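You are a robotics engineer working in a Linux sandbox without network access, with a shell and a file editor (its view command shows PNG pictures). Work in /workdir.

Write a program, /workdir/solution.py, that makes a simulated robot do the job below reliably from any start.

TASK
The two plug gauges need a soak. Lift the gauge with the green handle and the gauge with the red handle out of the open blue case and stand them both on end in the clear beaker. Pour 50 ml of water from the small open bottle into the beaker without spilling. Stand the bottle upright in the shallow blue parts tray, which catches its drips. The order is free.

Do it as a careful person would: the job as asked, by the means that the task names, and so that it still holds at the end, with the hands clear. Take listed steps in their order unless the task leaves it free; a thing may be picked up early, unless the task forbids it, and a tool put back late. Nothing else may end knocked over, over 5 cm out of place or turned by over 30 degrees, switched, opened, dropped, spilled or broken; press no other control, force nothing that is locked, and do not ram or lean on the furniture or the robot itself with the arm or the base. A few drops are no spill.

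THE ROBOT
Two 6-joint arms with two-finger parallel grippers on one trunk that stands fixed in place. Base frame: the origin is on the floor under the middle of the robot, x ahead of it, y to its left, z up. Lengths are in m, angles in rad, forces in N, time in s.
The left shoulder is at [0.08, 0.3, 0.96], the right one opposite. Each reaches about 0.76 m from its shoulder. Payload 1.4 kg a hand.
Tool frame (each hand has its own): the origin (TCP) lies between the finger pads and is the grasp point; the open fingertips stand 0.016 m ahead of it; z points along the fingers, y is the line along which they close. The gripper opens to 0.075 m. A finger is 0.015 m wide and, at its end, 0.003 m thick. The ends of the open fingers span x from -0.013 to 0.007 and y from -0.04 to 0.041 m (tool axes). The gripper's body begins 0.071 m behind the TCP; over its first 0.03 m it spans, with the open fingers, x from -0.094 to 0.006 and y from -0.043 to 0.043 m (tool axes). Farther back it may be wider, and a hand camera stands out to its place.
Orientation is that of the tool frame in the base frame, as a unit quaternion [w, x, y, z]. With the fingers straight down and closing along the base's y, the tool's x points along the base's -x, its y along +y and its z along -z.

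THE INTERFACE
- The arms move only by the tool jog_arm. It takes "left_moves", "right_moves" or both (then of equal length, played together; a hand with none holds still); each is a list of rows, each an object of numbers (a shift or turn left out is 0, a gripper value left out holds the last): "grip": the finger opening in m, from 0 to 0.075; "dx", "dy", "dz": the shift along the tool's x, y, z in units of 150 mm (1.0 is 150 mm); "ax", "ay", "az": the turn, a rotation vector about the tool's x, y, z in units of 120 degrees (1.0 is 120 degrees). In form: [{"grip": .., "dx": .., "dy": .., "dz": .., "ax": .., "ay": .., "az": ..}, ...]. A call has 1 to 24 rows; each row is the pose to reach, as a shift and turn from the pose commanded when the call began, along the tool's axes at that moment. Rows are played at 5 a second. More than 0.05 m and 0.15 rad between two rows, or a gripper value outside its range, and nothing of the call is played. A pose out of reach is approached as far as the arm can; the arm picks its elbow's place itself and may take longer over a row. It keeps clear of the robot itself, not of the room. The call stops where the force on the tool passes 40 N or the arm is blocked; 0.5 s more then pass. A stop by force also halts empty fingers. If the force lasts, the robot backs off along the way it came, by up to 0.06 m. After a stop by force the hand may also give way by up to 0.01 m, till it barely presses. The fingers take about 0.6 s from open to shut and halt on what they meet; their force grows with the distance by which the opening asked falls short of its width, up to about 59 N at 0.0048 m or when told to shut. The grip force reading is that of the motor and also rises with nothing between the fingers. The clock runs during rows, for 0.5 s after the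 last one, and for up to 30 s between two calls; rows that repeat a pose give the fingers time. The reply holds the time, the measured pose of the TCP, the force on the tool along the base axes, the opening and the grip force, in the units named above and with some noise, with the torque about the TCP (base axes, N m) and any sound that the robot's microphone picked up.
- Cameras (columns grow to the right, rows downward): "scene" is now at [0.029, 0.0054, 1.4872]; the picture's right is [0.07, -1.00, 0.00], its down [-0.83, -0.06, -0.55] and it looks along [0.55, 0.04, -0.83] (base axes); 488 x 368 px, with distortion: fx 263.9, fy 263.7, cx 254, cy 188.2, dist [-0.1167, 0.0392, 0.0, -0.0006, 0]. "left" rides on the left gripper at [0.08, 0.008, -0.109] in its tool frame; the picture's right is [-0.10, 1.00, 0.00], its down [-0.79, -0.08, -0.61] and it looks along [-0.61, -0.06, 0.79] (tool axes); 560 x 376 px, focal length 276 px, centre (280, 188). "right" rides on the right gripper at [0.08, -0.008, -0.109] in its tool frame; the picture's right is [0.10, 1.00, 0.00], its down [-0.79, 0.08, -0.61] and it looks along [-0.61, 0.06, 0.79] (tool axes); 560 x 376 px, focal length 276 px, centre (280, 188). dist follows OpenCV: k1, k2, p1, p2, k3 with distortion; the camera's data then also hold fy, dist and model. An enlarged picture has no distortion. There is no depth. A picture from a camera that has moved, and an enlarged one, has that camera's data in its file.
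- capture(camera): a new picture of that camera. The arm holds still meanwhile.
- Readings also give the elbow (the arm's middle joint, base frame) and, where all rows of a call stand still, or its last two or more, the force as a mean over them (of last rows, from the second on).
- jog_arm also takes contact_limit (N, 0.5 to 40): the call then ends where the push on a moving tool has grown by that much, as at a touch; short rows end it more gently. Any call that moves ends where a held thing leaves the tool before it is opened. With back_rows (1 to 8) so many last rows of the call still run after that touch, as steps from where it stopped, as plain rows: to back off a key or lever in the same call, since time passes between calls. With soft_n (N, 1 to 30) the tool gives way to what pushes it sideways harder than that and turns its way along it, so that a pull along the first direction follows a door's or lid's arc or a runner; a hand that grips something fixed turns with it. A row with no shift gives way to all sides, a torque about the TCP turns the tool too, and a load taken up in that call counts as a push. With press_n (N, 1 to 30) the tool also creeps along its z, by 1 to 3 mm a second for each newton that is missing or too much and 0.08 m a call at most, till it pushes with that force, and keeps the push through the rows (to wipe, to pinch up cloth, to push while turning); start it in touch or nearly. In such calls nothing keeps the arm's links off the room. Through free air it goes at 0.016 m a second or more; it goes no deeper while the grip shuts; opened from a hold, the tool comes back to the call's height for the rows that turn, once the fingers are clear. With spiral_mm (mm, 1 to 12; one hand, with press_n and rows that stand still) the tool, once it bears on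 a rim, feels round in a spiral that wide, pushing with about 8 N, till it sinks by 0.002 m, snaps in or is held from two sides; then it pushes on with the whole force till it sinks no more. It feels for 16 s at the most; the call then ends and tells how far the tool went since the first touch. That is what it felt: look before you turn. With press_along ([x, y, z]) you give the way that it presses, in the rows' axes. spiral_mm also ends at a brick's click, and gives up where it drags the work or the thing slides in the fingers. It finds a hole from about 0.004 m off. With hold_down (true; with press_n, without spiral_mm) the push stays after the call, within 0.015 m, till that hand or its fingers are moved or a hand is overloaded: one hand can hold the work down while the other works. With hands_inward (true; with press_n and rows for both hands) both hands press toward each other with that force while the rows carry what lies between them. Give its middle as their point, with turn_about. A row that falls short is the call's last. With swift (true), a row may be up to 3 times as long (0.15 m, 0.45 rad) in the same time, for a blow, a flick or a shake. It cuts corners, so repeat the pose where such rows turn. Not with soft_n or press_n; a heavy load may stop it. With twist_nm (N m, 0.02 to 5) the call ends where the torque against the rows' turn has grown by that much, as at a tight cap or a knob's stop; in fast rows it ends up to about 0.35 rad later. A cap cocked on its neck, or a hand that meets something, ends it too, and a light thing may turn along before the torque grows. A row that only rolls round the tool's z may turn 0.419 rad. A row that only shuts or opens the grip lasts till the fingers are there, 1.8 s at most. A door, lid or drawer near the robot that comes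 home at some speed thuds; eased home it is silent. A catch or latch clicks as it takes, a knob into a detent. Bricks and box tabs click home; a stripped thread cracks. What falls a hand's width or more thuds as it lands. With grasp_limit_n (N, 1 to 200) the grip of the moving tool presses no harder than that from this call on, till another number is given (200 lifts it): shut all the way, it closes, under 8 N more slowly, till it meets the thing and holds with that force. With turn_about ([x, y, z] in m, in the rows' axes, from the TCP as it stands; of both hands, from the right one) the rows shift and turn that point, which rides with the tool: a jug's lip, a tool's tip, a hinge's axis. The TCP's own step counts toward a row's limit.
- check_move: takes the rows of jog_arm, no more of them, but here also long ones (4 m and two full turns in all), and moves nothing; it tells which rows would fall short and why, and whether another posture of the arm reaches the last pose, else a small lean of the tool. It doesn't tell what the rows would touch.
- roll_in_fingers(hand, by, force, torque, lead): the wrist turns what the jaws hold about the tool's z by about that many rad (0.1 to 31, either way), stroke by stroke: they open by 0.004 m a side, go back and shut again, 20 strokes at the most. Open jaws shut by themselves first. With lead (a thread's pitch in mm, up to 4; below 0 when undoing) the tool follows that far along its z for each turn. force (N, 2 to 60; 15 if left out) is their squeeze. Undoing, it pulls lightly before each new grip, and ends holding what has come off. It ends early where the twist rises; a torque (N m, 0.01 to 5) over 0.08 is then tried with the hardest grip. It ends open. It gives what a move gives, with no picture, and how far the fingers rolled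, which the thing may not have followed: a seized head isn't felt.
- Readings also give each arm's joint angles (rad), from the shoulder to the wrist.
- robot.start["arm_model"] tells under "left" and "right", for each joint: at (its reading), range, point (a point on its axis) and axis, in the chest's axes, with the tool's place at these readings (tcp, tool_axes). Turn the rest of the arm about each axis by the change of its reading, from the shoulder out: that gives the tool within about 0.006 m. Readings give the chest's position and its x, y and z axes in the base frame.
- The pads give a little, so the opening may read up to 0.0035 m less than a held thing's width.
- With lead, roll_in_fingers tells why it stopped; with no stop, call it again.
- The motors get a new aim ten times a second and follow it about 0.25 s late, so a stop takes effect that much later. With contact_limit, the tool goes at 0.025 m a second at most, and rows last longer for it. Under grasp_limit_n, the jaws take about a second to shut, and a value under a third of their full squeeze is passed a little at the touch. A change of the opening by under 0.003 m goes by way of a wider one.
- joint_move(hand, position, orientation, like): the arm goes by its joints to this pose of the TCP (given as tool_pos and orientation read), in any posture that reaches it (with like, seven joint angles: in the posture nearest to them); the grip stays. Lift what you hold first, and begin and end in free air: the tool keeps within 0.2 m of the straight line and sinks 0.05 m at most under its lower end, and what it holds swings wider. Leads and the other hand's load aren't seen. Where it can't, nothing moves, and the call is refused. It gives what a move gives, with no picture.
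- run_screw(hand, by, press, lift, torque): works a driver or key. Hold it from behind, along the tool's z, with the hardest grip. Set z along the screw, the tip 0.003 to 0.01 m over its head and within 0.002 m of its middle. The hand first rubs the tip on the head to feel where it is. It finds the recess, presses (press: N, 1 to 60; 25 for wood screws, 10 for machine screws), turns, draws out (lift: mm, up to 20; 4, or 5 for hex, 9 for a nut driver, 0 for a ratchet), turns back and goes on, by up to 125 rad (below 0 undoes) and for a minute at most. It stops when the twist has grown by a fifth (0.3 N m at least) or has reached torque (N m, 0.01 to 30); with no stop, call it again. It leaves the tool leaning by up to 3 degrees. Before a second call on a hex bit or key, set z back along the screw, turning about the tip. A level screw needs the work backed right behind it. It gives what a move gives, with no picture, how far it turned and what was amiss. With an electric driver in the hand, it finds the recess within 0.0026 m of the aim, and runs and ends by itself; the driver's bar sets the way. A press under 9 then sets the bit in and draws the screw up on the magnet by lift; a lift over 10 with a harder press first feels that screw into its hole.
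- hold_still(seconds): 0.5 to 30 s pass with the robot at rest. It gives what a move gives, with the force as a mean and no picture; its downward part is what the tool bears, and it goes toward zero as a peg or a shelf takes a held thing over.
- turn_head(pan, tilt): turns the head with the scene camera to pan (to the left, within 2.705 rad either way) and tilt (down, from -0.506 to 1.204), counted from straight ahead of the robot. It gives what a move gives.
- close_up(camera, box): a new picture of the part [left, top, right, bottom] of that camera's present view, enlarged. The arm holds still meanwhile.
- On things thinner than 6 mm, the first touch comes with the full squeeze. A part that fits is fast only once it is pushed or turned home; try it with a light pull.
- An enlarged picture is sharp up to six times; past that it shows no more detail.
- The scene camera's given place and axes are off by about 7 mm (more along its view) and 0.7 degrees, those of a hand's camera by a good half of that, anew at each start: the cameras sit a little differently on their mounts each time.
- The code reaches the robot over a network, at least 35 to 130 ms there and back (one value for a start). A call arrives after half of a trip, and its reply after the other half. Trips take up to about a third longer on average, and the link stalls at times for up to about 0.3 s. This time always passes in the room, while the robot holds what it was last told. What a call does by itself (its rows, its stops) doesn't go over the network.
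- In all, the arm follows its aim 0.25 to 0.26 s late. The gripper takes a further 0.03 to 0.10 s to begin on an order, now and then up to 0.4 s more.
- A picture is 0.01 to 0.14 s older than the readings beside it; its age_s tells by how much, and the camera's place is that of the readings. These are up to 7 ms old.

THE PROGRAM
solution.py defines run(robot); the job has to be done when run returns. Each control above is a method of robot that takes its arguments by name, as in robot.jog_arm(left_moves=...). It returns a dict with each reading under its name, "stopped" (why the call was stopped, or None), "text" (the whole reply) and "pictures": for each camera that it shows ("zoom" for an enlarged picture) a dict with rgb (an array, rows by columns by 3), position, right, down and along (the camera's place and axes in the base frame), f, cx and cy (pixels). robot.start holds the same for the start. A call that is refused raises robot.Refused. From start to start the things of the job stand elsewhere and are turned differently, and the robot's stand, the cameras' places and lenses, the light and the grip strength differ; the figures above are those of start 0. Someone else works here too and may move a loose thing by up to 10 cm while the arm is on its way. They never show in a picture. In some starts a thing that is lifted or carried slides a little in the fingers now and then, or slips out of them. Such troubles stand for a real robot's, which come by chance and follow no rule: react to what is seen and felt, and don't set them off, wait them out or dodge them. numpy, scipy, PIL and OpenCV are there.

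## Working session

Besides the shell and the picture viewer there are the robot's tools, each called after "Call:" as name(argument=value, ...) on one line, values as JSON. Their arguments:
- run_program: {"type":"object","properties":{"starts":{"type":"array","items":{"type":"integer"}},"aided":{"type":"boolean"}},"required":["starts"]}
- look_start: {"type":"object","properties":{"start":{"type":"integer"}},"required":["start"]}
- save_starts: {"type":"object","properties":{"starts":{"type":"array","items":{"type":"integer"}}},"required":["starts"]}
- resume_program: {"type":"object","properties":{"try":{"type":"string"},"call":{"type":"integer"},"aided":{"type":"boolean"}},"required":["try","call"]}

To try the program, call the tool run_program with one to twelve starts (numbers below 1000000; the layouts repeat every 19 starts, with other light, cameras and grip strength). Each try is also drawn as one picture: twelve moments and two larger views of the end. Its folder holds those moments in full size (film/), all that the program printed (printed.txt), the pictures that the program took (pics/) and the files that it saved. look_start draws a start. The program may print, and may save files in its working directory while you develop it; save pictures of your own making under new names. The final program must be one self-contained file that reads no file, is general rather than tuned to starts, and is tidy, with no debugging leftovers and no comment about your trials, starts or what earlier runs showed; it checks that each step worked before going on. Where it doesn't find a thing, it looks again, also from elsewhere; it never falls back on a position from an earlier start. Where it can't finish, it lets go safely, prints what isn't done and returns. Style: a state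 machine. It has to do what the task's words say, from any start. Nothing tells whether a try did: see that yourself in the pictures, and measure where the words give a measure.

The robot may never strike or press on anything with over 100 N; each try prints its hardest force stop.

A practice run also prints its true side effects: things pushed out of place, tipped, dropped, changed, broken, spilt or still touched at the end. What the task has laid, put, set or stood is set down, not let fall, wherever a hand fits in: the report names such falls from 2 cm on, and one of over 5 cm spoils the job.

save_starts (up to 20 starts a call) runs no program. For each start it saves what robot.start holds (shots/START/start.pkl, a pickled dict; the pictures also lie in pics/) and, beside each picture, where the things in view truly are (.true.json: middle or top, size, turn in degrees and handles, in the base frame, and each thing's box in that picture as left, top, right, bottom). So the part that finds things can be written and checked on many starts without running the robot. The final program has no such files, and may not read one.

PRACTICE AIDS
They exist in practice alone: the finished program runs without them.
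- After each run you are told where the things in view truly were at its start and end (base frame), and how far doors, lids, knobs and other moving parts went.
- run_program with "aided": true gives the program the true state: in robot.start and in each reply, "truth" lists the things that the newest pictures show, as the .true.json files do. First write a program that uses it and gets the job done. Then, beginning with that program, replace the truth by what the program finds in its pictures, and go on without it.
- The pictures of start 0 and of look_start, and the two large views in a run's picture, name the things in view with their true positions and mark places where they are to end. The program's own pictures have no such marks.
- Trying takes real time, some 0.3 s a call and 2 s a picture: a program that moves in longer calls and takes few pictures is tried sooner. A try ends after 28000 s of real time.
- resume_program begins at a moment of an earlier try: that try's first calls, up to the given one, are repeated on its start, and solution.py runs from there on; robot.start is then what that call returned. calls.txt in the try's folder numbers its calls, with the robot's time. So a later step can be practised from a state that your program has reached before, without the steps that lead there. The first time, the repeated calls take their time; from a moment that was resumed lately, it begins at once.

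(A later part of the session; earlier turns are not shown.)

Call:
run_program(starts=[33,44,45,46,48,49,50,51,52,53,54,55], aided=true)

```text
start 33: the program ran to its end; ended at 431 s after 348 calls; force stops 0; side effects: none; picture: runs/029_start33/film.png
truly, at the start (base frame, m): green plug gauge middle [0.491, -0.2, 0.89], turned 180.0 degrees; sample beaker middle [0.515, 0.001, 0.927], turned 42.0 degrees; red plug gauge middle [0.441, -0.2, 0.89], turned 180.0 degrees; small water bottle middle [0.488, 0.279, 0.95], turned -155.0 degrees; parts tray top [0.373, 0.2, 0.884], turned -91.0 degrees; blue parts tray middle [0.373, 0.2, 0.889], turned -91.0 degrees; water bottle cap middle [0.4, 0.4, 0.887], turned -180.0 degrees; belt emergency stop middle [0.405, 0.54, 0.961], slid to 0.0 (shut 0.0, open 0.008); belt speed dial middle [0.495, 0.54, 0.946], turned to 0.0 degrees (shut -90.0, open 90.0); gauge case catch middle [0.399, -0.178, 0.905], slid to 0.022 (shut 0.0, open 0.022); blue gauge case middle [0.469, -0.2, 0.894], turned -180.0 degrees; right lane switch middle [0.495, 0.635, 0.943], turned to 0.0 degrees (shut -45.0, open 45.0); gauge case lid middle [0.556, -0.201, 0.971], turned to 105.0 degrees (shut 0.0, open 105.0)
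truly, at the end (base frame, m): green plug gauge middle [0.515, 0.0, 0.917], turned 110.0 degrees; sample beaker middle [0.515, 0.0, 0.927], turned 42.0 degrees; red plug gauge middle [0.523, 0.015, 0.924], turned 128.0 degrees; small water bottle middle [0.376, 0.207, 0.954], turned -179.0 degrees; parts tray top [0.373, 0.2, 0.884], turned -91.0 degrees; belt emergency stop middle [0.405, 0.54, 0.961], slid to 0.0 (shut 0.0, open 0.008); water bottle cap middle [0.4, 0.4, 0.887], turned -180.0 degrees; belt speed dial middle [0.495, 0.54, 0.946], turned to 0.0 degrees (shut -90.0, open 90.0); right lane switch middle [0.495, 0.635, 0.943], turned to 0.0 degrees (shut -45.0, open 45.0); blue parts tray middle [0.373, 0.2, 0.889], turned -91.0 degrees; gauge case catch middle [0.4, -0.178, 0.905], slid to 0.022 (shut 0.0, open 0.022); left lane switch middle [0.495, 0.715, 0.943], turned to 0.0 degrees (shut -45.0, open 45.0); blue gauge case middle [0.47, -0.2, 0.894], turned 180.0 degrees
truly, parts that move: belt emergency stop slides from 0 (shut) to 8 (open) mm: 0 at the start, 0 to 0 on the way, 0 at the end; belt speed dial turns from -90 (shut) to 90 (open) degrees: 0 at the start, 0 to 0 on the way, 0 at the end; gauge case catch slides from 0 (shut) to 22 (open) mm: 22 at the start, 22 to 22 on the way, 22 at the end; right lane switch turns from -45 (shut) to 45 (open) degrees: 0 at the start, 0 to 0 on the way, 0 at the end; gauge case lid turns from 0 (shut) to 105 (open) degrees: 105 at the start, 105 to 105 on the way, 105 at the end; left lane switch turns from -45 (shut) to 45 (open) degrees: 0 at the start, 0 to 0 on the way, 0 at the end
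51 ml are in the beaker. The job is done.

start 44: the program ran to its end; ended at 607 s after 484 calls; force stops 0; side effects: none; picture: runs/029_start44/film.png
truly, at the start (base frame, m): green plug gauge middle [0.541, -0.15, 0.89], turned 180.0 degrees; sample beaker middle [0.464, -0.003, 0.927], turned 51.0 degrees; red plug gauge middle [0.491, -0.15, 0.89], turned 180.0 degrees; small water bottle middle [0.566, 0.224, 0.95], turned -175.0 degrees; parts tray top [0.423, 0.177, 0.884], turned 171.0 degrees; blue parts tray middle [0.423, 0.177, 0.889], turned 171.0 degrees; gauge case catch middle [0.449, -0.128, 0.905], slid to 0.022 (shut 0.0, open 0.022); blue gauge case middle [0.519, -0.15, 0.894], turned -180.0 degrees; belt emergency stop middle [0.455, 0.59, 0.961], slid to 0.0 (shut 0.0, open 0.008); gauge case lid middle [0.606, -0.151, 0.971], turned to 105.0 degrees (shut 0.0, open 105.0); belt speed dial middle [0.545, 0.59, 0.946], turned to 0.0 degrees (shut -90.0, open 90.0)
truly, at the end (base frame, m): green plug gauge middle [0.473, 0.009, 0.924], turned 101.0 degrees; sample beaker middle [0.464, -0.003, 0.927], turned 51.0 degrees; red plug gauge middle [0.492, -0.149, 0.89], turned 167.0 degrees; small water bottle middle [0.419, 0.183, 0.954], turned 144.0 degrees; parts tray top [0.423, 0.177, 0.884], turned 171.0 degrees; belt emergency stop middle [0.455, 0.59, 0.961], slid to 0.0 (shut 0.0, open 0.008); water bottle cap middle [0.45, 0.45, 0.887], turned -180.0 degrees; belt speed dial middle [0.545, 0.59, 0.946], turned to 0.0 degrees (shut -90.0, open 90.0); blue parts tray middle [0.423, 0.177, 0.889], turned 171.0 degrees; right lane switch middle [0.545, 0.685, 0.943], turned to 0.0 degrees (shut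 -45.0, open 45.0)
truly, parts that move: gauge case catch slides from 0 (shut) to 22 (open) mm: 22 at the start, 22 to 22 on the way, 22 at the end; belt emergency stop slides from 0 (shut) to 8 (open) mm: 0 at the start, 0 to 0 on the way, 0 at the end; gauge case lid turns from 0 (shut) to 105 (open) degrees: 105 at the start, 105 to 105 on the way, 105 at the end; belt speed dial turns from -90 (shut) to 90 (open) degrees: 0 at the start, 0 to 0 on the way, 0 at the end; right lane switch turns from -45 (shut) to 45 (open) degrees: 0 at the start, 0 to 0 on the way, 0 at the end; left lane switch turns from -45 (shut) to 45 (open) degrees: 0 at the start, 0 to 0 on the way, 0 at the end
Setback in 'stand the red gauge': the right arm stopped short: stopped in row 1 (right hand): the held thing left the tool; the commanded pose is now the measured one
Setback in 'stand the red gauge': the right arm stopped short: stopped in row 6 (right hand): the held thing left the tool; the commanded pose is now the measured one
Setback in 'stand the red gauge': the fingers missed the gauge's handle
Setback in 'stand the red gauge': the fingers missed the gauge's handle
Setback in 'stand the red gauge': the red gauge is not to be seen
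Setback in 'stand the red gauge': the red gauge is not to be seen
Setback in 'stand the red gauge': the red gauge is not to be seen
Setback in 'stand the red gauge': the red gauge is not to be seen
Setback in 'stand the red gauge': the red gauge is not to be seen
47 ml are in the beaker. Not done: stand the red gauge.

start 45: the program ran to its end; ended at 464 s after 363 calls; force stops 0; side effects: none; picture: runs/029_start45/film.png
truly, at the start (base frame, m): green plug gauge middle [0.541, -0.15, 0.89], turned 180.0 degrees; sample beaker middle [0.514, 0.028, 0.927], turned -173.0 degrees; red plug gauge middle [0.491, -0.15, 0.89], turned 180.0 degrees; small water bottle middle [0.608, 0.267, 0.95], turned -166.0 degrees; parts tray top [0.435, 0.218, 0.884], turned 84.0 degrees; blue parts tray middle [0.435, 0.218, 0.889], turned 84.0 degrees; water bottle cap middle [0.45, 0.45, 0.887], turned -180.0 degrees; gauge case catch middle [0.449, -0.128, 0.905], slid to 0.022 (shut 0.0, open 0.022); blue gauge case middle [0.519, -0.15, 0.894], turned -180.0 degrees; belt emergency stop middle [0.455, 0.59, 0.961], slid to 0.0 (shut 0.0, open 0.008); gauge case lid middle [0.606, -0.151, 0.971], turned to 105.0 degrees (shut 0.0, open 105.0); belt speed dial middle [0.545, 0.59, 0.946], turned to 0.0 degrees (shut -90.0, open 90.0)
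truly, at the end (base frame, m): green plug gauge middle [0.51, 0.028, 0.924], turned 133.0 degrees; sample beaker middle [0.514, 0.028, 0.927], turned -173.0 degrees; red plug gauge middle [0.514, 0.042, 0.924], turned 131.0 degrees; small water bottle middle [0.436, 0.226, 0.954], turned 164.0 degrees; parts tray top [0.435, 0.218, 0.884], turned 84.0 degrees; belt emergency stop middle [0.455, 0.59, 0.961], slid to 0.0 (shut 0.0, open 0.008); water bottle cap middle [0.45, 0.45, 0.887], turned -180.0 degrees; belt speed dial middle [0.545, 0.59, 0.946], turned to 0.0 degrees (shut -90.0, open 90.0); blue parts tray middle [0.435, 0.218, 0.889], turned 84.0 degrees; right lane switch middle [0.545, 0.685, 0.943], turned to 0.0 degrees (shut -45.0, open 45.0); gauge case catch middle [0.448, -0.128, 0.905], slid to 0.022 (shut 0.0, open 0.022)
truly, parts that move: gauge case catch slides from 0 (shut) to 22 (open) mm: 22 at the start, 22 to 22 on the way, 22 at the end; belt emergency stop slides from 0 (shut) to 8 (open) mm: 0 at the start, 0 to 0 on the way, 0 at the end; gauge case lid turns from 0 (shut) to 105 (open) degrees: 105 at the start, 105 to 105 on the way, 105 at the end; belt speed dial turns from -90 (shut) to 90 (open) degrees: 0 at the start, 0 to 0 on the way, 0 at the end; right lane switch turns from -45 (shut) to 45 (open) degrees: 0 at the start, 0 to 0 on the way, 0 at the end; left lane switch turns from -45 (shut) to 45 (open) degrees: 0 at the start, 0 to 0 on the way, 0 at the end
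48 ml are in the beaker. The job is done.

start 46: the program ran to its end; ended at 679 s after 563 calls; force stops 0; side effects: none; picture: runs/029_start46/film.png
truly, at the start (base frame, m): green plug gauge middle [0.541, -0.1, 0.89], turned 180.0 degrees; sample beaker middle [0.43, 0.063, 0.927], turned 146.0 degrees; red plug gauge middle [0.491, -0.1, 0.89], turned 180.0 degrees; small water bottle middle [0.537, 0.193, 0.95], turned 160.0 degrees; parts tray top [0.43, 0.24, 0.884], turned -90.0 degrees; blue parts tray middle [0.43, 0.24, 0.889], turned -90.0 degrees; water bottle cap middle [0.45, 0.5, 0.887], turned -180.0 degrees; gauge case catch middle [0.449, -0.078, 0.905], slid to 0.022 (shut 0.0, open 0.022); blue gauge case middle [0.519, -0.1, 0.894], turned -180.0 degrees; gauge case lid middle [0.606, -0.101, 0.971], turned to 105.0 degrees (shut 0.0, open 105.0); belt emergency stop middle [0.455, 0.64, 0.961], slid to 0.0 (shut 0.0, open 0.008); belt speed dial middle [0.545, 0.64, 0.946], turned to 0.0 degrees (shut -90.0, open 90.0)
truly, at the end (base frame, m): green plug gauge middle [0.426, 0.068, 0.924], turned 110.0 degrees; sample beaker middle [0.43, 0.063, 0.927], turned 146.0 degrees; small water bottle middle [0.432, 0.218, 0.954], turned 113.0 degrees; parts tray top [0.433, 0.238, 0.884], turned -90.0 degrees; water bottle cap middle [0.45, 0.5, 0.887], turned -180.0 degrees; belt emergency stop middle [0.455, 0.64, 0.961], slid to 0.0 (shut 0.0, open 0.008); blue parts tray middle [0.433, 0.238, 0.889], turned -90.0 degrees; belt speed dial middle [0.545, 0.64, 0.946], turned to 0.0 degrees (shut -90.0, open 90.0); right lane switch middle [0.545, 0.735, 0.943], turned to 0.0 degrees (shut -45.0, open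 45.0)
truly, parts that move: gauge case catch slides from 0 (shut) to 22 (open) mm: 22 at the start, 22 to 22 on the way, 22 at the end; gauge case lid turns from 0 (shut) to 105 (open) degrees: 105 at the start, 105 to 105 on the way, 105 at the end; belt emergency stop slides from 0 (shut) to 8 (open) mm: 0 at the start, 0 to 0 on the way, 0 at the end; belt speed dial turns from -90 (shut) to 90 (open) degrees: 0 at the start, 0 to 0 on the way, 0 at the end; right lane switch turns from -45 (shut) to 45 (open) degrees: 0 at the start, 0 to 0 on the way, 0 at the end
Setback in 'stand the green gauge': the gauge is not where it was
Setback in 'stand the red gauge': the red gauge is not to be seen
Setback in 'stand the red gauge': the red gauge is not to be seen
Setback in 'stand the red gauge': the red gauge is not to be seen
Setback in 'stand the red gauge': the red gauge is not to be seen
Setback in 'stand the red gauge': the red gauge is not to be seen
Setback in 'stand the red gauge': the red gauge is not to be seen
Setback in 'stand the red gauge': the red gauge is not to be seen
Setback in 'stand the red gauge': the red gauge is not to be seen
Setback in 'stand the red gauge': the red gauge is not to be seen
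49 ml are in the beaker. Not done: stand the red gauge.

start 48: the program ran to its end; ended at 529 s after 425 calls; force stops 0; side effects: none; picture: runs/029_start48/film.png
truly, at the start (base frame, m): green plug gauge middle [0.591, -0.1, 0.89], turned 180.0 degrees; sample beaker middle [0.574, 0.095, 0.927], turned -62.0 degrees; red plug gauge middle [0.541, -0.1, 0.89], turned 180.0 degrees; small water bottle middle [0.575, 0.377, 0.95], turned 160.0 degrees; parts tray top [0.465, 0.241, 0.884], turned 176.0 degrees; blue parts tray middle [0.465, 0.241, 0.889], turned 176.0 degrees; water bottle cap middle [0.5, 0.5, 0.887], turned -180.0 degrees; gauge case catch middle [0.499, -0.078, 0.905], slid to 0.022 (shut 0.0, open 0.022); blue gauge case middle [0.569, -0.1, 0.894], turned -180.0 degrees; belt emergency stop middle [0.505, 0.64, 0.961], slid to 0.0 (shut 0.0, open 0.008); gauge case lid middle [0.656, -0.101, 0.971], turned to 105.0 degrees (shut 0.0, open 105.0); belt speed dial middle [0.595, 0.64, 0.946], turned to 0.0 degrees (shut -90.0, open 90.0)
truly, at the end (base frame, m): sample beaker middle [0.574, 0.095, 0.927], turned -62.0 degrees; red plug gauge middle [0.581, 0.103, 0.924], turned 113.0 degrees; small water bottle middle [0.487, 0.23, 0.954], turned 114.0 degrees; parts tray top [0.468, 0.24, 0.884], turned 176.0 degrees; water bottle cap middle [0.5, 0.5, 0.887], turned -180.0 degrees; belt emergency stop middle [0.505, 0.64, 0.961], slid to 0.0 (shut 0.0, open 0.008); blue parts tray middle [0.468, 0.24, 0.889], turned 176.0 degrees; belt speed dial middle [0.595, 0.64, 0.946], turned to 0.0 degrees (shut -90.0, open 90.0)
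truly, parts that move: gauge case catch slides from 0 (shut) to 22 (open) mm: 22 at the start, 22 to 22 on the way, 22 at the end; belt emergency stop slides from 0 (shut) to 8 (open) mm: 0 at the start, 0 to 0 on the way, 0 at the end; gauge case lid turns from 0 (shut) to 105 (open) degrees: 105 at the start, 105 to 105 on the way, 105 at the end; belt speed dial turns from -90 (shut) to 90 (open) degrees: 0 at the start, 0 to 0 on the way, 0 at the end; right lane switch turns from -45 (shut) to 45 (open) degrees: 0 at the start, 0 to 0 on the way, 0 at the end
Setback in 'stand the red gauge': the gauge slipped out of the fingers
Setback in 'look round': the right arm stopped short: stopped in row 1 (right hand): the held thing left the tool; the commanded pose is now the measured one
Setback in 'stand the red gauge': the gauge is not where it was
Setback in 'stand the green gauge': the gauge is not where it should be
53 ml are in the beaker. The job is done.

start 49: the program ran to its end; ended at 469 s after 343 calls; force stops 0; side effects: none; picture: runs/029_start49/film.png
truly, at the start (base frame, m): green plug gauge middle [0.541, -0.15, 0.89], turned 180.0 degrees; sample beaker middle [0.531, -0.01, 0.927], turned -76.0 degrees; red plug gauge middle [0.491, -0.15, 0.89], turned 180.0 degrees; small water bottle middle [0.599, 0.299, 0.95], turned -119.0 degrees; parts tray top [0.428, 0.204, 0.884], turned -114.0 degrees; blue parts tray middle [0.428, 0.204, 0.889], turned -114.0 degrees; water bottle cap middle [0.45, 0.45, 0.887], turned -180.0 degrees; gauge case catch middle [0.449, -0.128, 0.905], slid to 0.022 (shut 0.0, open 0.022); blue gauge case middle [0.519, -0.15, 0.894], turned -180.0 degrees; gauge case lid middle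 [0.606, -0.151, 0.971], turned to 105.0 degrees (shut 0.0, open 105.0); belt speed dial middle [0.545, 0.59, 0.946], turned to 0.0 degrees (shut -90.0, open 90.0)
truly, at the end (base frame, m): green plug gauge middle [0.529, -0.012, 0.924], turned 128.0 degrees; sample beaker middle [0.531, -0.01, 0.927], turned -76.0 degrees; red plug gauge middle [0.533, 0.002, 0.924], turned 128.0 degrees; small water bottle middle [0.421, 0.227, 0.954], turned -172.0 degrees; parts tray top [0.43, 0.203, 0.884], turned -114.0 degrees; belt emergency stop middle [0.455, 0.59, 0.961], slid to 0.0 (shut 0.0, open 0.008); water bottle cap middle [0.45, 0.45, 0.887], turned -180.0 degrees; belt speed dial middle [0.545, 0.59, 0.946], turned to 0.0 degrees (shut -90.0, open 90.0); blue parts tray middle [0.43, 0.203, 0.889], turned -114.0 degrees; right lane switch middle [0.545, 0.685, 0.943], turned to 0.0 degrees (shut -45.0, open 45.0); gauge case catch middle [0.449, -0.128, 0.905], slid to 0.022 (shut 0.0, open 0.022)
truly, parts that move: gauge case catch slides from 0 (shut) to 22 (open) mm: 22 at the start, 22 to 22 on the way, 22 at the end; gauge case lid turns from 0 (shut) to 105 (open) degrees: 105 at the start, 105 to 105 on the way, 105 at the end; belt speed dial turns from -90 (shut) to 90 (open) degrees: 0 at the start, 0 to 0 on the way, 0 at the end; belt emergency stop slides from 0 (shut) to 8 (open) mm: 0 at the start, 0 to 0 on the way, 0 at the end; right lane switch turns from -45 (shut) to 45 (open) degrees: 0 at the start, 0 to 0 on the way, 0 at the end; left lane switch turns from -45 (shut) to 45 (open) degrees: 0 at the start, 0 to 0 on the way, 0 at the end
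48 ml are in the beaker. The job is done.

start 50: the program ran to its end; ended at 437 s after 351 calls; force stops 0; side effects: none; picture: runs/029_start50/film.png
truly, at the start (base frame, m): green plug gauge middle [0.541, -0.15, 0.89], turned 180.0 degrees; sample beaker middle [0.475, 0.012, 0.927], turned 147.0 degrees; red plug gauge middle [0.491, -0.15, 0.89], turned 180.0 degrees; small water bottle middle [0.56, 0.301, 0.95], turned 90.0 degrees; parts tray top [0.439, 0.235, 0.884], turned -78.0 degrees; blue parts tray middle [0.439, 0.235, 0.889], turned -78.0 degrees; water bottle cap middle [0.45, 0.45, 0.887], turned -180.0 degrees; gauge case catch middle [0.449, -0.128, 0.905], slid to 0.022 (shut 0.0, open 0.022); blue gauge case middle [0.519, -0.15, 0.894], turned -180.0 degrees; belt emergency stop middle [0.455, 0.59, 0.961], slid to 0.0 (shut 0.0, open 0.008); gauge case lid middle [0.606, -0.151, 0.971], turned to 105.0 degrees (shut 0.0, open 105.0); belt speed dial middle [0.545, 0.59, 0.946], turned to 0.0 degrees (shut -90.0, open 90.0)
truly, at the end (base frame, m): green plug gauge middle [0.472, 0.009, 0.924], turned 125.0 degrees; sample beaker middle [0.475, 0.012, 0.927], turned 147.0 degrees; red plug gauge middle [0.479, 0.027, 0.924], turned 125.0 degrees; small water bottle middle [0.446, 0.234, 0.954], turned 49.0 degrees; parts tray top [0.439, 0.235, 0.884], turned -78.0 degrees; water bottle cap middle [0.45, 0.45, 0.887], turned -180.0 degrees; belt emergency stop middle [0.455, 0.59, 0.961], slid to 0.0 (shut 0.0, open 0.008); blue parts tray middle [0.439, 0.235, 0.889], turned -78.0 degrees; belt speed dial middle [0.545, 0.59, 0.946], turned to 0.0 degrees (shut -90.0, open 90.0); right lane switch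 middle [0.545, 0.685, 0.943], turned to 0.0 degrees (shut -45.0, open 45.0)
truly, parts that move: gauge case catch slides from 0 (shut) to 22 (open) mm: 22 at the start, 22 to 22 on the way, 22 at the end; belt emergency stop slides from 0 (shut) to 8 (open) mm: 0 at the start, 0 to 0 on the way, 0 at the end; gauge case lid turns from 0 (shut) to 105 (open) degrees: 105 at the start, 105 to 105 on the way, 105 at the end; belt speed dial turns from -90 (shut) to 90 (open) degrees: 0 at the start, 0 to 0 on the way, 0 at the end; right lane switch turns from -45 (shut) to 45 (open) degrees: 0 at the start, 0 to 0 on the way, 0 at the end; left lane switch turns from -45 (shut) to 45 (open) degrees: 0 at the start, 0 to 0 on the way, 0 at the end
48 ml are in the beaker. The job is done.

start 51: the program ran to its end; ended at 482 s after 361 calls; force stops 0; side effects: none; picture: runs/029_start51/film.png
truly, at the start (base frame, m): green plug gauge middle [0.541, -0.1, 0.89], turned 180.0 degrees; sample beaker middle [0.601, 0.108, 0.927], turned -99.0 degrees; red plug gauge middle [0.491, -0.1, 0.89], turned 180.0 degrees; small water bottle middle [0.605, 0.271, 0.95], turned -53.0 degrees; parts tray top [0.458, 0.126, 0.884], turned -163.0 degrees; blue parts tray middle [0.458, 0.126, 0.889], turned -163.0 degrees; water bottle cap middle [0.45, 0.5, 0.887], turned -180.0 degrees; gauge case catch middle [0.449, -0.078, 0.905], slid to 0.022 (shut 0.0, open 0.022); blue gauge case middle [0.519, -0.1, 0.894], turned -180.0 degrees; gauge case lid middle [0.606, -0.101, 0.971], turned to 105.0 degrees (shut 0.0, open 105.0); belt emergency stop middle [0.455, 0.64, 0.961], slid to 0.0 (shut 0.0, open 0.008); belt speed dial middle [0.545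, 0.64, 0.946], turned to 0.0 degrees (shut -90.0, open 90.0)
truly, at the end (base frame, m): green plug gauge middle [0.598, 0.096, 0.924], turned 101.0 degrees; sample beaker middle [0.601, 0.108, 0.927], turned -99.0 degrees; red plug gauge middle [0.611, 0.117, 0.924], turned 112.0 degrees; small water bottle middle [0.461, 0.133, 0.954], turned -113.0 degrees; parts tray top [0.459, 0.125, 0.884], turned -162.0 degrees; water bottle cap middle [0.45, 0.5, 0.887], turned -180.0 degrees; belt emergency stop middle [0.455, 0.64, 0.961], slid to 0.0 (shut 0.0, open 0.008); belt speed dial middle [0.545, 0.64, 0.946], turned to 0.0 degrees (shut -90.0, open 90.0); right lane switch middle [0.545, 0.735, 0.943], turned to 0.0 degrees (shut -45.0, open 45.0)
truly, parts that move: gauge case catch slides from 0 (shut) to 22 (open) mm: 22 at the start, 22 to 22 on the way, 22 at the end; gauge case lid turns from 0 (shut) to 105 (open) degrees: 105 at the start, 105 to 105 on the way, 105 at the end; belt emergency stop slides from 0 (shut) to 8 (open) mm: 0 at the start, 0 to 0 on the way, 0 at the end; belt speed dial turns from -90 (shut) to 90 (open) degrees: 0 at the start, 0 to 0 on the way, 0 at the end; right lane switch turns from -45 (shut) to 45 (open) degrees: 0 at the start, 0 to 0 on the way, 0 at the end
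53 ml are in the beaker. The job is done.

start 52: the program ran to its end; ended at 595 s after 468 calls; force stops 0; side effects: none; picture: runs/029_start52/film.png
truly, at the start (base frame, m): green plug gauge middle [0.491, -0.2, 0.89], turned 180.0 degrees; sample beaker middle [0.515, 0.001, 0.927], turned 42.0 degrees; red plug gauge middle [0.441, -0.2, 0.89], turned 180.0 degrees; small water bottle middle [0.488, 0.279, 0.95], turned -155.0 degrees; parts tray top [0.373, 0.2, 0.884], turned -91.0 degrees; blue parts tray middle [0.373, 0.2, 0.889], turned -91.0 degrees; water bottle cap middle [0.4, 0.4, 0.887], turned -180.0 degrees; belt emergency stop middle [0.405, 0.54, 0.961], slid to 0.0 (shut 0.0, open 0.008); belt speed dial middle [0.495, 0.54, 0.946], turned to 0.0 degrees (shut -90.0, open 90.0); gauge case catch middle [0.399, -0.178, 0.905], slid to 0.022 (shut 0.0, open 0.022); blue gauge case middle [0.469, -0.2, 0.894], turned -180.0 degrees; gauge case lid middle [0.556, -0.201, 0.971], turned to 105.0 degrees (shut 0.0, open 105.0)
truly, at the end (base frame, m): green plug gauge middle [0.516, -0.004, 0.924], turned 106.0 degrees; sample beaker middle [0.515, 0.001, 0.927], turned 42.0 degrees; red plug gauge middle [0.526, 0.012, 0.924], turned 100.0 degrees; small water bottle middle [0.387, 0.205, 0.954], turned -178.0 degrees; parts tray top [0.373, 0.2, 0.884], turned -91.0 degrees; belt emergency stop middle [0.405, 0.54, 0.961], slid to 0.0 (shut 0.0, open 0.008); water bottle cap middle [0.4, 0.4, 0.887], turned -180.0 degrees; belt speed dial middle [0.495, 0.54, 0.946], turned to 0.0 degrees (shut -90.0, open 90.0); right lane switch middle [0.495, 0.635, 0.943], turned to 0.0 degrees (shut -45.0, open 45.0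); blue parts tray middle [0.373, 0.2, 0.889], turned -91.0 degrees; gauge case catch middle [0.399, -0.177, 0.905], slid to 0.022 (shut 0.0, open 0.022); left lane switch middle [0.495, 0.715, 0.943], turned to 0.0 degrees (shut -45.0, open 45.0); blue gauge case middle [0.469, -0.199, 0.894], turned 180.0 degrees
truly, parts that move: belt emergency stop slides from 0 (shut) to 8 (open) mm: 0 at the start, 0 to 0 on the way, 0 at the end; belt speed dial turns from -90 (shut) to 90 (open) degrees: 0 at the start, 0 to 0 on the way, 0 at the end; gauge case catch slides from 0 (shut) to 22 (open) mm: 22 at the start, 22 to 22 on the way, 22 at the end; gauge case lid turns from 0 (shut) to 105 (open) degrees: 105 at the start, 105 to 105 on the way, 105 at the end; right lane switch turns from -45 (shut) to 45 (open) degrees: 0 at the start, 0 to 0 on the way, 0 at the end; left lane switch turns from -45 (shut) to 45 (open) degrees: 0 at the start, 0 to 0 on the way, 0 at the end
Setback in 'stand the red gauge': the gauge is not where it should be
Setback in 'stand the green gauge': the gauge is not where it was
Setback in 'stand the green gauge': the gauge does not come to rest over its spot
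50 ml are in the beaker. The job is done.

start 53: the program ran to its end; ended at 830 s after 797 calls; force stops 0; side effects: none; picture: runs/029_start53/film.png
truly, at the start (base frame, m): green plug gauge middle [0.491, -0.2, 0.89], turned 180.0 degrees; sample beaker middle [0.531, 0.013, 0.927], turned 104.0 degrees; red plug gauge middle [0.441, -0.2, 0.89], turned 180.0 degrees; small water bottle middle [0.493, 0.139, 0.95], turned 125.0 degrees; parts tray top [0.39, 0.275, 0.884], turned 3.0 degrees; blue parts tray middle [0.39, 0.275, 0.889], turned 3.0 degrees; water bottle cap middle [0.4, 0.4, 0.887], turned -180.0 degrees; belt emergency stop middle [0.405, 0.54, 0.961], slid to 0.0 (shut 0.0, open 0.008); belt speed dial middle [0.495, 0.54, 0.946], turned to 0.0 degrees (shut -90.0, open 90.0); gauge case catch middle [0.399, -0.178, 0.905], slid to 0.022 (shut 0.0, open 0.022); blue gauge case middle [0.469, -0.2, 0.894], turned -180.0 degrees; gauge case lid middle [0.556, -0.201, 0.971], turned to 105.0 degrees (shut 0.0, open 105.0)
truly, at the end (base frame, m): green plug gauge middle [0.494, -0.478, 0.886], turned -9.0 degrees; sample beaker middle [0.531, 0.013, 0.927], turned 104.0 degrees; red plug gauge middle [0.537, 0.03, 0.924], turned 68.0 degrees; small water bottle middle [0.387, 0.292, 0.954], turned 51.0 degrees; parts tray top [0.393, 0.273, 0.884], turned 3.0 degrees; belt emergency stop middle [0.405, 0.54, 0.961], slid to 0.0 (shut 0.0, open 0.008); water bottle cap middle [0.4, 0.4, 0.887], turned -180.0 degrees; belt speed dial middle [0.495, 0.54, 0.946], turned to 0.0 degrees (shut -90.0, open 90.0); blue parts tray middle [0.393, 0.273, 0.889], turned 3.0 degrees; right lane switch middle [0.495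, 0.635, 0.943], turned to 0.0 degrees (shut -45.0, open 45.0); left lane switch middle [0.495, 0.715, 0.943], turned to 0.0 degrees (shut -45.0, open 45.0); gauge case catch middle [0.404, -0.177, 0.905], slid to 0.022 (shut 0.0, open 0.022); blue gauge case middle [0.474, -0.199, 0.894], turned 180.0 degrees
truly, parts that move: belt emergency stop slides from 0 (shut) to 8 (open) mm: 0 at the start, 0 to 0 on the way, 0 at the end; belt speed dial turns from -90 (shut) to 90 (open) degrees: 0 at the start, 0 to 0 on the way, 0 at the end; gauge case catch slides from 0 (shut) to 22 (open) mm: 22 at the start, 22 to 22 on the way, 22 at the end; gauge case lid turns from 0 (shut) to 105 (open) degrees: 105 at the start, 105 to 105 on the way, 105 at the end; right lane switch turns from -45 (shut) to 45 (open) degrees: 0 at the start, 0 to 0 on the way, 0 at the end; left lane switch turns from -45 (shut) to 45 (open) degrees: 0 at the start, 0 to 0 on the way, 0 at the end
Setback in 'stand the red gauge': the right arm stopped short: stopped in row 11 (right hand): the held thing left the tool; the commanded pose is now the measured one
Setback in 'stand the green gauge': the right arm stopped short: stopped in row 22 (right hand): the held thing left the tool; the commanded pose is now the measured one
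Setback in 'stand the green gauge': the green gauge is not to be seen
Setback in 'stand the green gauge': the green gauge is not to be seen
Setback in 'stand the green gauge': the green gauge is not to be seen
Setback in 'stand the green gauge': the green gauge is not to be seen
Setback in 'stand the green gauge': the green gauge is not to be seen
Setback in 'stand the green gauge': the green gauge is not to be seen
Setback in 'stand the green gauge': the green gauge is not to be seen
Setback in 'stand the green gauge': the green gauge is not to be seen
51 ml are in the beaker. Not done: stand the green gauge.

start 54: the program ran to its end; ended at 702 s after 583 calls; force stops 0; side effects: none; picture: runs/029_start54/film.png
truly, at the start (base frame, m): green plug gauge middle [0.541, -0.2, 0.89], turned 180.0 degrees; sample beaker middle [0.554, -0.009, 0.927], turned -134.0 degrees; red plug gauge middle [0.491, -0.2, 0.89], turned 180.0 degrees; small water bottle middle [0.569, 0.278, 0.95], turned -98.0 degrees; parts tray top [0.529, 0.147, 0.884], turned -11.0 degrees; gauge case catch middle [0.449, -0.178, 0.905], slid to 0.022 (shut 0.0, open 0.022); blue gauge case middle [0.519, -0.2, 0.894], turned -180.0 degrees; blue parts tray middle [0.529, 0.147, 0.889], turned -11.0 degrees; gauge case lid middle [0.606, -0.201, 0.971], turned to 105.0 degrees (shut 0.0, open 105.0); belt speed dial middle [0.545, 0.54, 0.946], turned to 0.0 degrees (shut -90.0, open 90.0); right lane switch middle [0.545, 0.635, 0.943], turned to 0.0 degrees (shut -45.0, open 45.0)
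truly, at the end (base frame, m): green plug gauge middle [0.565, 0.0, 0.924], turned 85.0 degrees; sample beaker middle [0.554, -0.009, 0.927], turned -134.0 degrees; red plug gauge middle [0.471, -0.503, 0.886], turned 117.0 degrees; small water bottle middle [0.532, 0.148, 0.954], turned -142.0 degrees; parts tray top [0.532, 0.146, 0.884], turned -11.0 degrees; belt emergency stop middle [0.455, 0.54, 0.961], slid to 0.0 (shut 0.0, open 0.008); water bottle cap middle [0.45, 0.4, 0.887], turned -180.0 degrees; belt speed dial middle [0.545, 0.54, 0.946], turned to 0.0 degrees (shut -90.0, open 90.0); right lane switch middle [0.545, 0.635, 0.943], turned to 0.0 degrees (shut -45.0, open 45.0); gauge case catch middle [0.456, -0.177, 0.905], slid to 0.022 (shut 0.0, open 0.022); left lane switch middle [0.545, 0.715, 0.943], turned to 0.0 degrees (shut -45.0, open 45.0)
truly, parts that move: gauge case catch slides from 0 (shut) to 22 (open) mm: 22 at the start, 22 to 22 on the way, 22 at the end; gauge case lid turns from 0 (shut) to 105 (open) degrees: 105 at the start, 105 to 105 on the way, 105 at the end; belt speed dial turns from -90 (shut) to 90 (open) degrees: 0 at the start, 0 to 0 on the way, 0 at the end; right lane switch turns from -45 (shut) to 45 (open) degrees: 0 at the start, 0 to 0 on the way, 0 at the end; belt emergency stop slides from 0 (shut) to 8 (open) mm: 0 at the start, 0 to 0 on the way, 0 at the end; left lane switch turns from -45 (shut) to 45 (open) degrees: 0 at the start, 0 to 0 on the way, 0 at the end
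Setback in 'stand the red gauge': the right arm stopped short: stopped in row 14 (right hand): the held thing left the tool; the commanded pose is now the measured one
Setback in 'stand the red gauge': the right arm stopped short: stopped in row 1 (right hand): the held thing left the tool; the commanded pose is now the measured one
Setback in 'stand the red gauge': the red gauge is not to be seen
Setback in 'stand the red gauge': the red gauge is not to be seen
Setback in 'stand the red gauge': the red gauge is not to be seen
Setback in 'stand the red gauge': the red gauge is not to be seen
Setback in 'stand the red gauge': the red gauge is not to be seen
Setback in 'stand the red gauge': the red gauge is not to be seen
Setback in 'stand the red gauge': the red gauge is not to be seen
Setback in 'stand the green gauge': the gauge is not where it was
53 ml are in the beaker. Not done: stand the red gauge.

start 55: the program ran to its end; ended at 464 s after 356 calls; force stops 0; side effects: none; picture: runs/029_start55/film.png
truly, at the start (base frame, m): green plug gauge middle [0.541, -0.15, 0.89], turned 180.0 degrees; sample beaker middle [0.552, 0.027, 0.927], turned 94.0 degrees; red plug gauge middle [0.491, -0.15, 0.89], turned 180.0 degrees; small water bottle middle [0.468, 0.308, 0.95], turned 7.0 degrees; parts tray top [0.429, 0.16, 0.884], turned 163.0 degrees; blue parts tray middle [0.429, 0.16, 0.889], turned 163.0 degrees; water bottle cap middle [0.45, 0.45, 0.887], turned -180.0 degrees; gauge case catch middle [0.449, -0.128, 0.905], slid to 0.022 (shut 0.0, open 0.022); blue gauge case middle [0.519, -0.15, 0.894], turned -180.0 degrees; gauge case lid middle [0.606, -0.151, 0.971], turned to 105.0 degrees (shut 0.0, open 105.0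); belt speed dial middle [0.545, 0.59, 0.946], turned to 0.0 degrees (shut -90.0, open 90.0)
truly, at the end (base frame, m): green plug gauge middle [0.548, 0.023, 0.924], turned 132.0 degrees; sample beaker middle [0.552, 0.027, 0.927], turned 94.0 degrees; red plug gauge middle [0.561, 0.037, 0.924], turned 105.0 degrees; small water bottle middle [0.425, 0.156, 0.954], turned -24.0 degrees; parts tray top [0.429, 0.16, 0.884], turned 163.0 degrees; water bottle cap middle [0.45, 0.45, 0.887], turned -180.0 degrees; belt emergency stop middle [0.455, 0.59, 0.961], slid to 0.0 (shut 0.0, open 0.008); belt speed dial middle [0.545, 0.59, 0.946], turned to 0.0 degrees (shut -90.0, open 90.0); blue parts tray middle [0.429, 0.16, 0.889], turned 163.0 degrees; right lane switch middle [0.545, 0.685, 0.943], turned to 0.0 degrees (shut -45.0, open 45.0); gauge case catch middle [0.452, -0.127, 0.905], slid to 0.022 (shut 0.0, open 0.022)
truly, parts that move: gauge case catch slides from 0 (shut) to 22 (open) mm: 22 at the start, 22 to 22 on the way, 22 at the end; gauge case lid turns from 0 (shut) to 105 (open) degrees: 105 at the start, 105 to 105 on the way, 105 at the end; belt speed dial turns from -90 (shut) to 90 (open) degrees: 0 at the start, 0 to 0 on the way, 0 at the end; belt emergency stop slides from 0 (shut) to 8 (open) mm: 0 at the start, 0 to 0 on the way, 0 at the end; right lane switch turns from -45 (shut) to 45 (open) degrees: 0 at the start, 0 to 0 on the way, 0 at the end; left lane switch turns from -45 (shut) to 45 (open) degrees: 0 at the start, 0 to 0 on the way, 0 at the end
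50 ml are in the beaker. The job is done.
```

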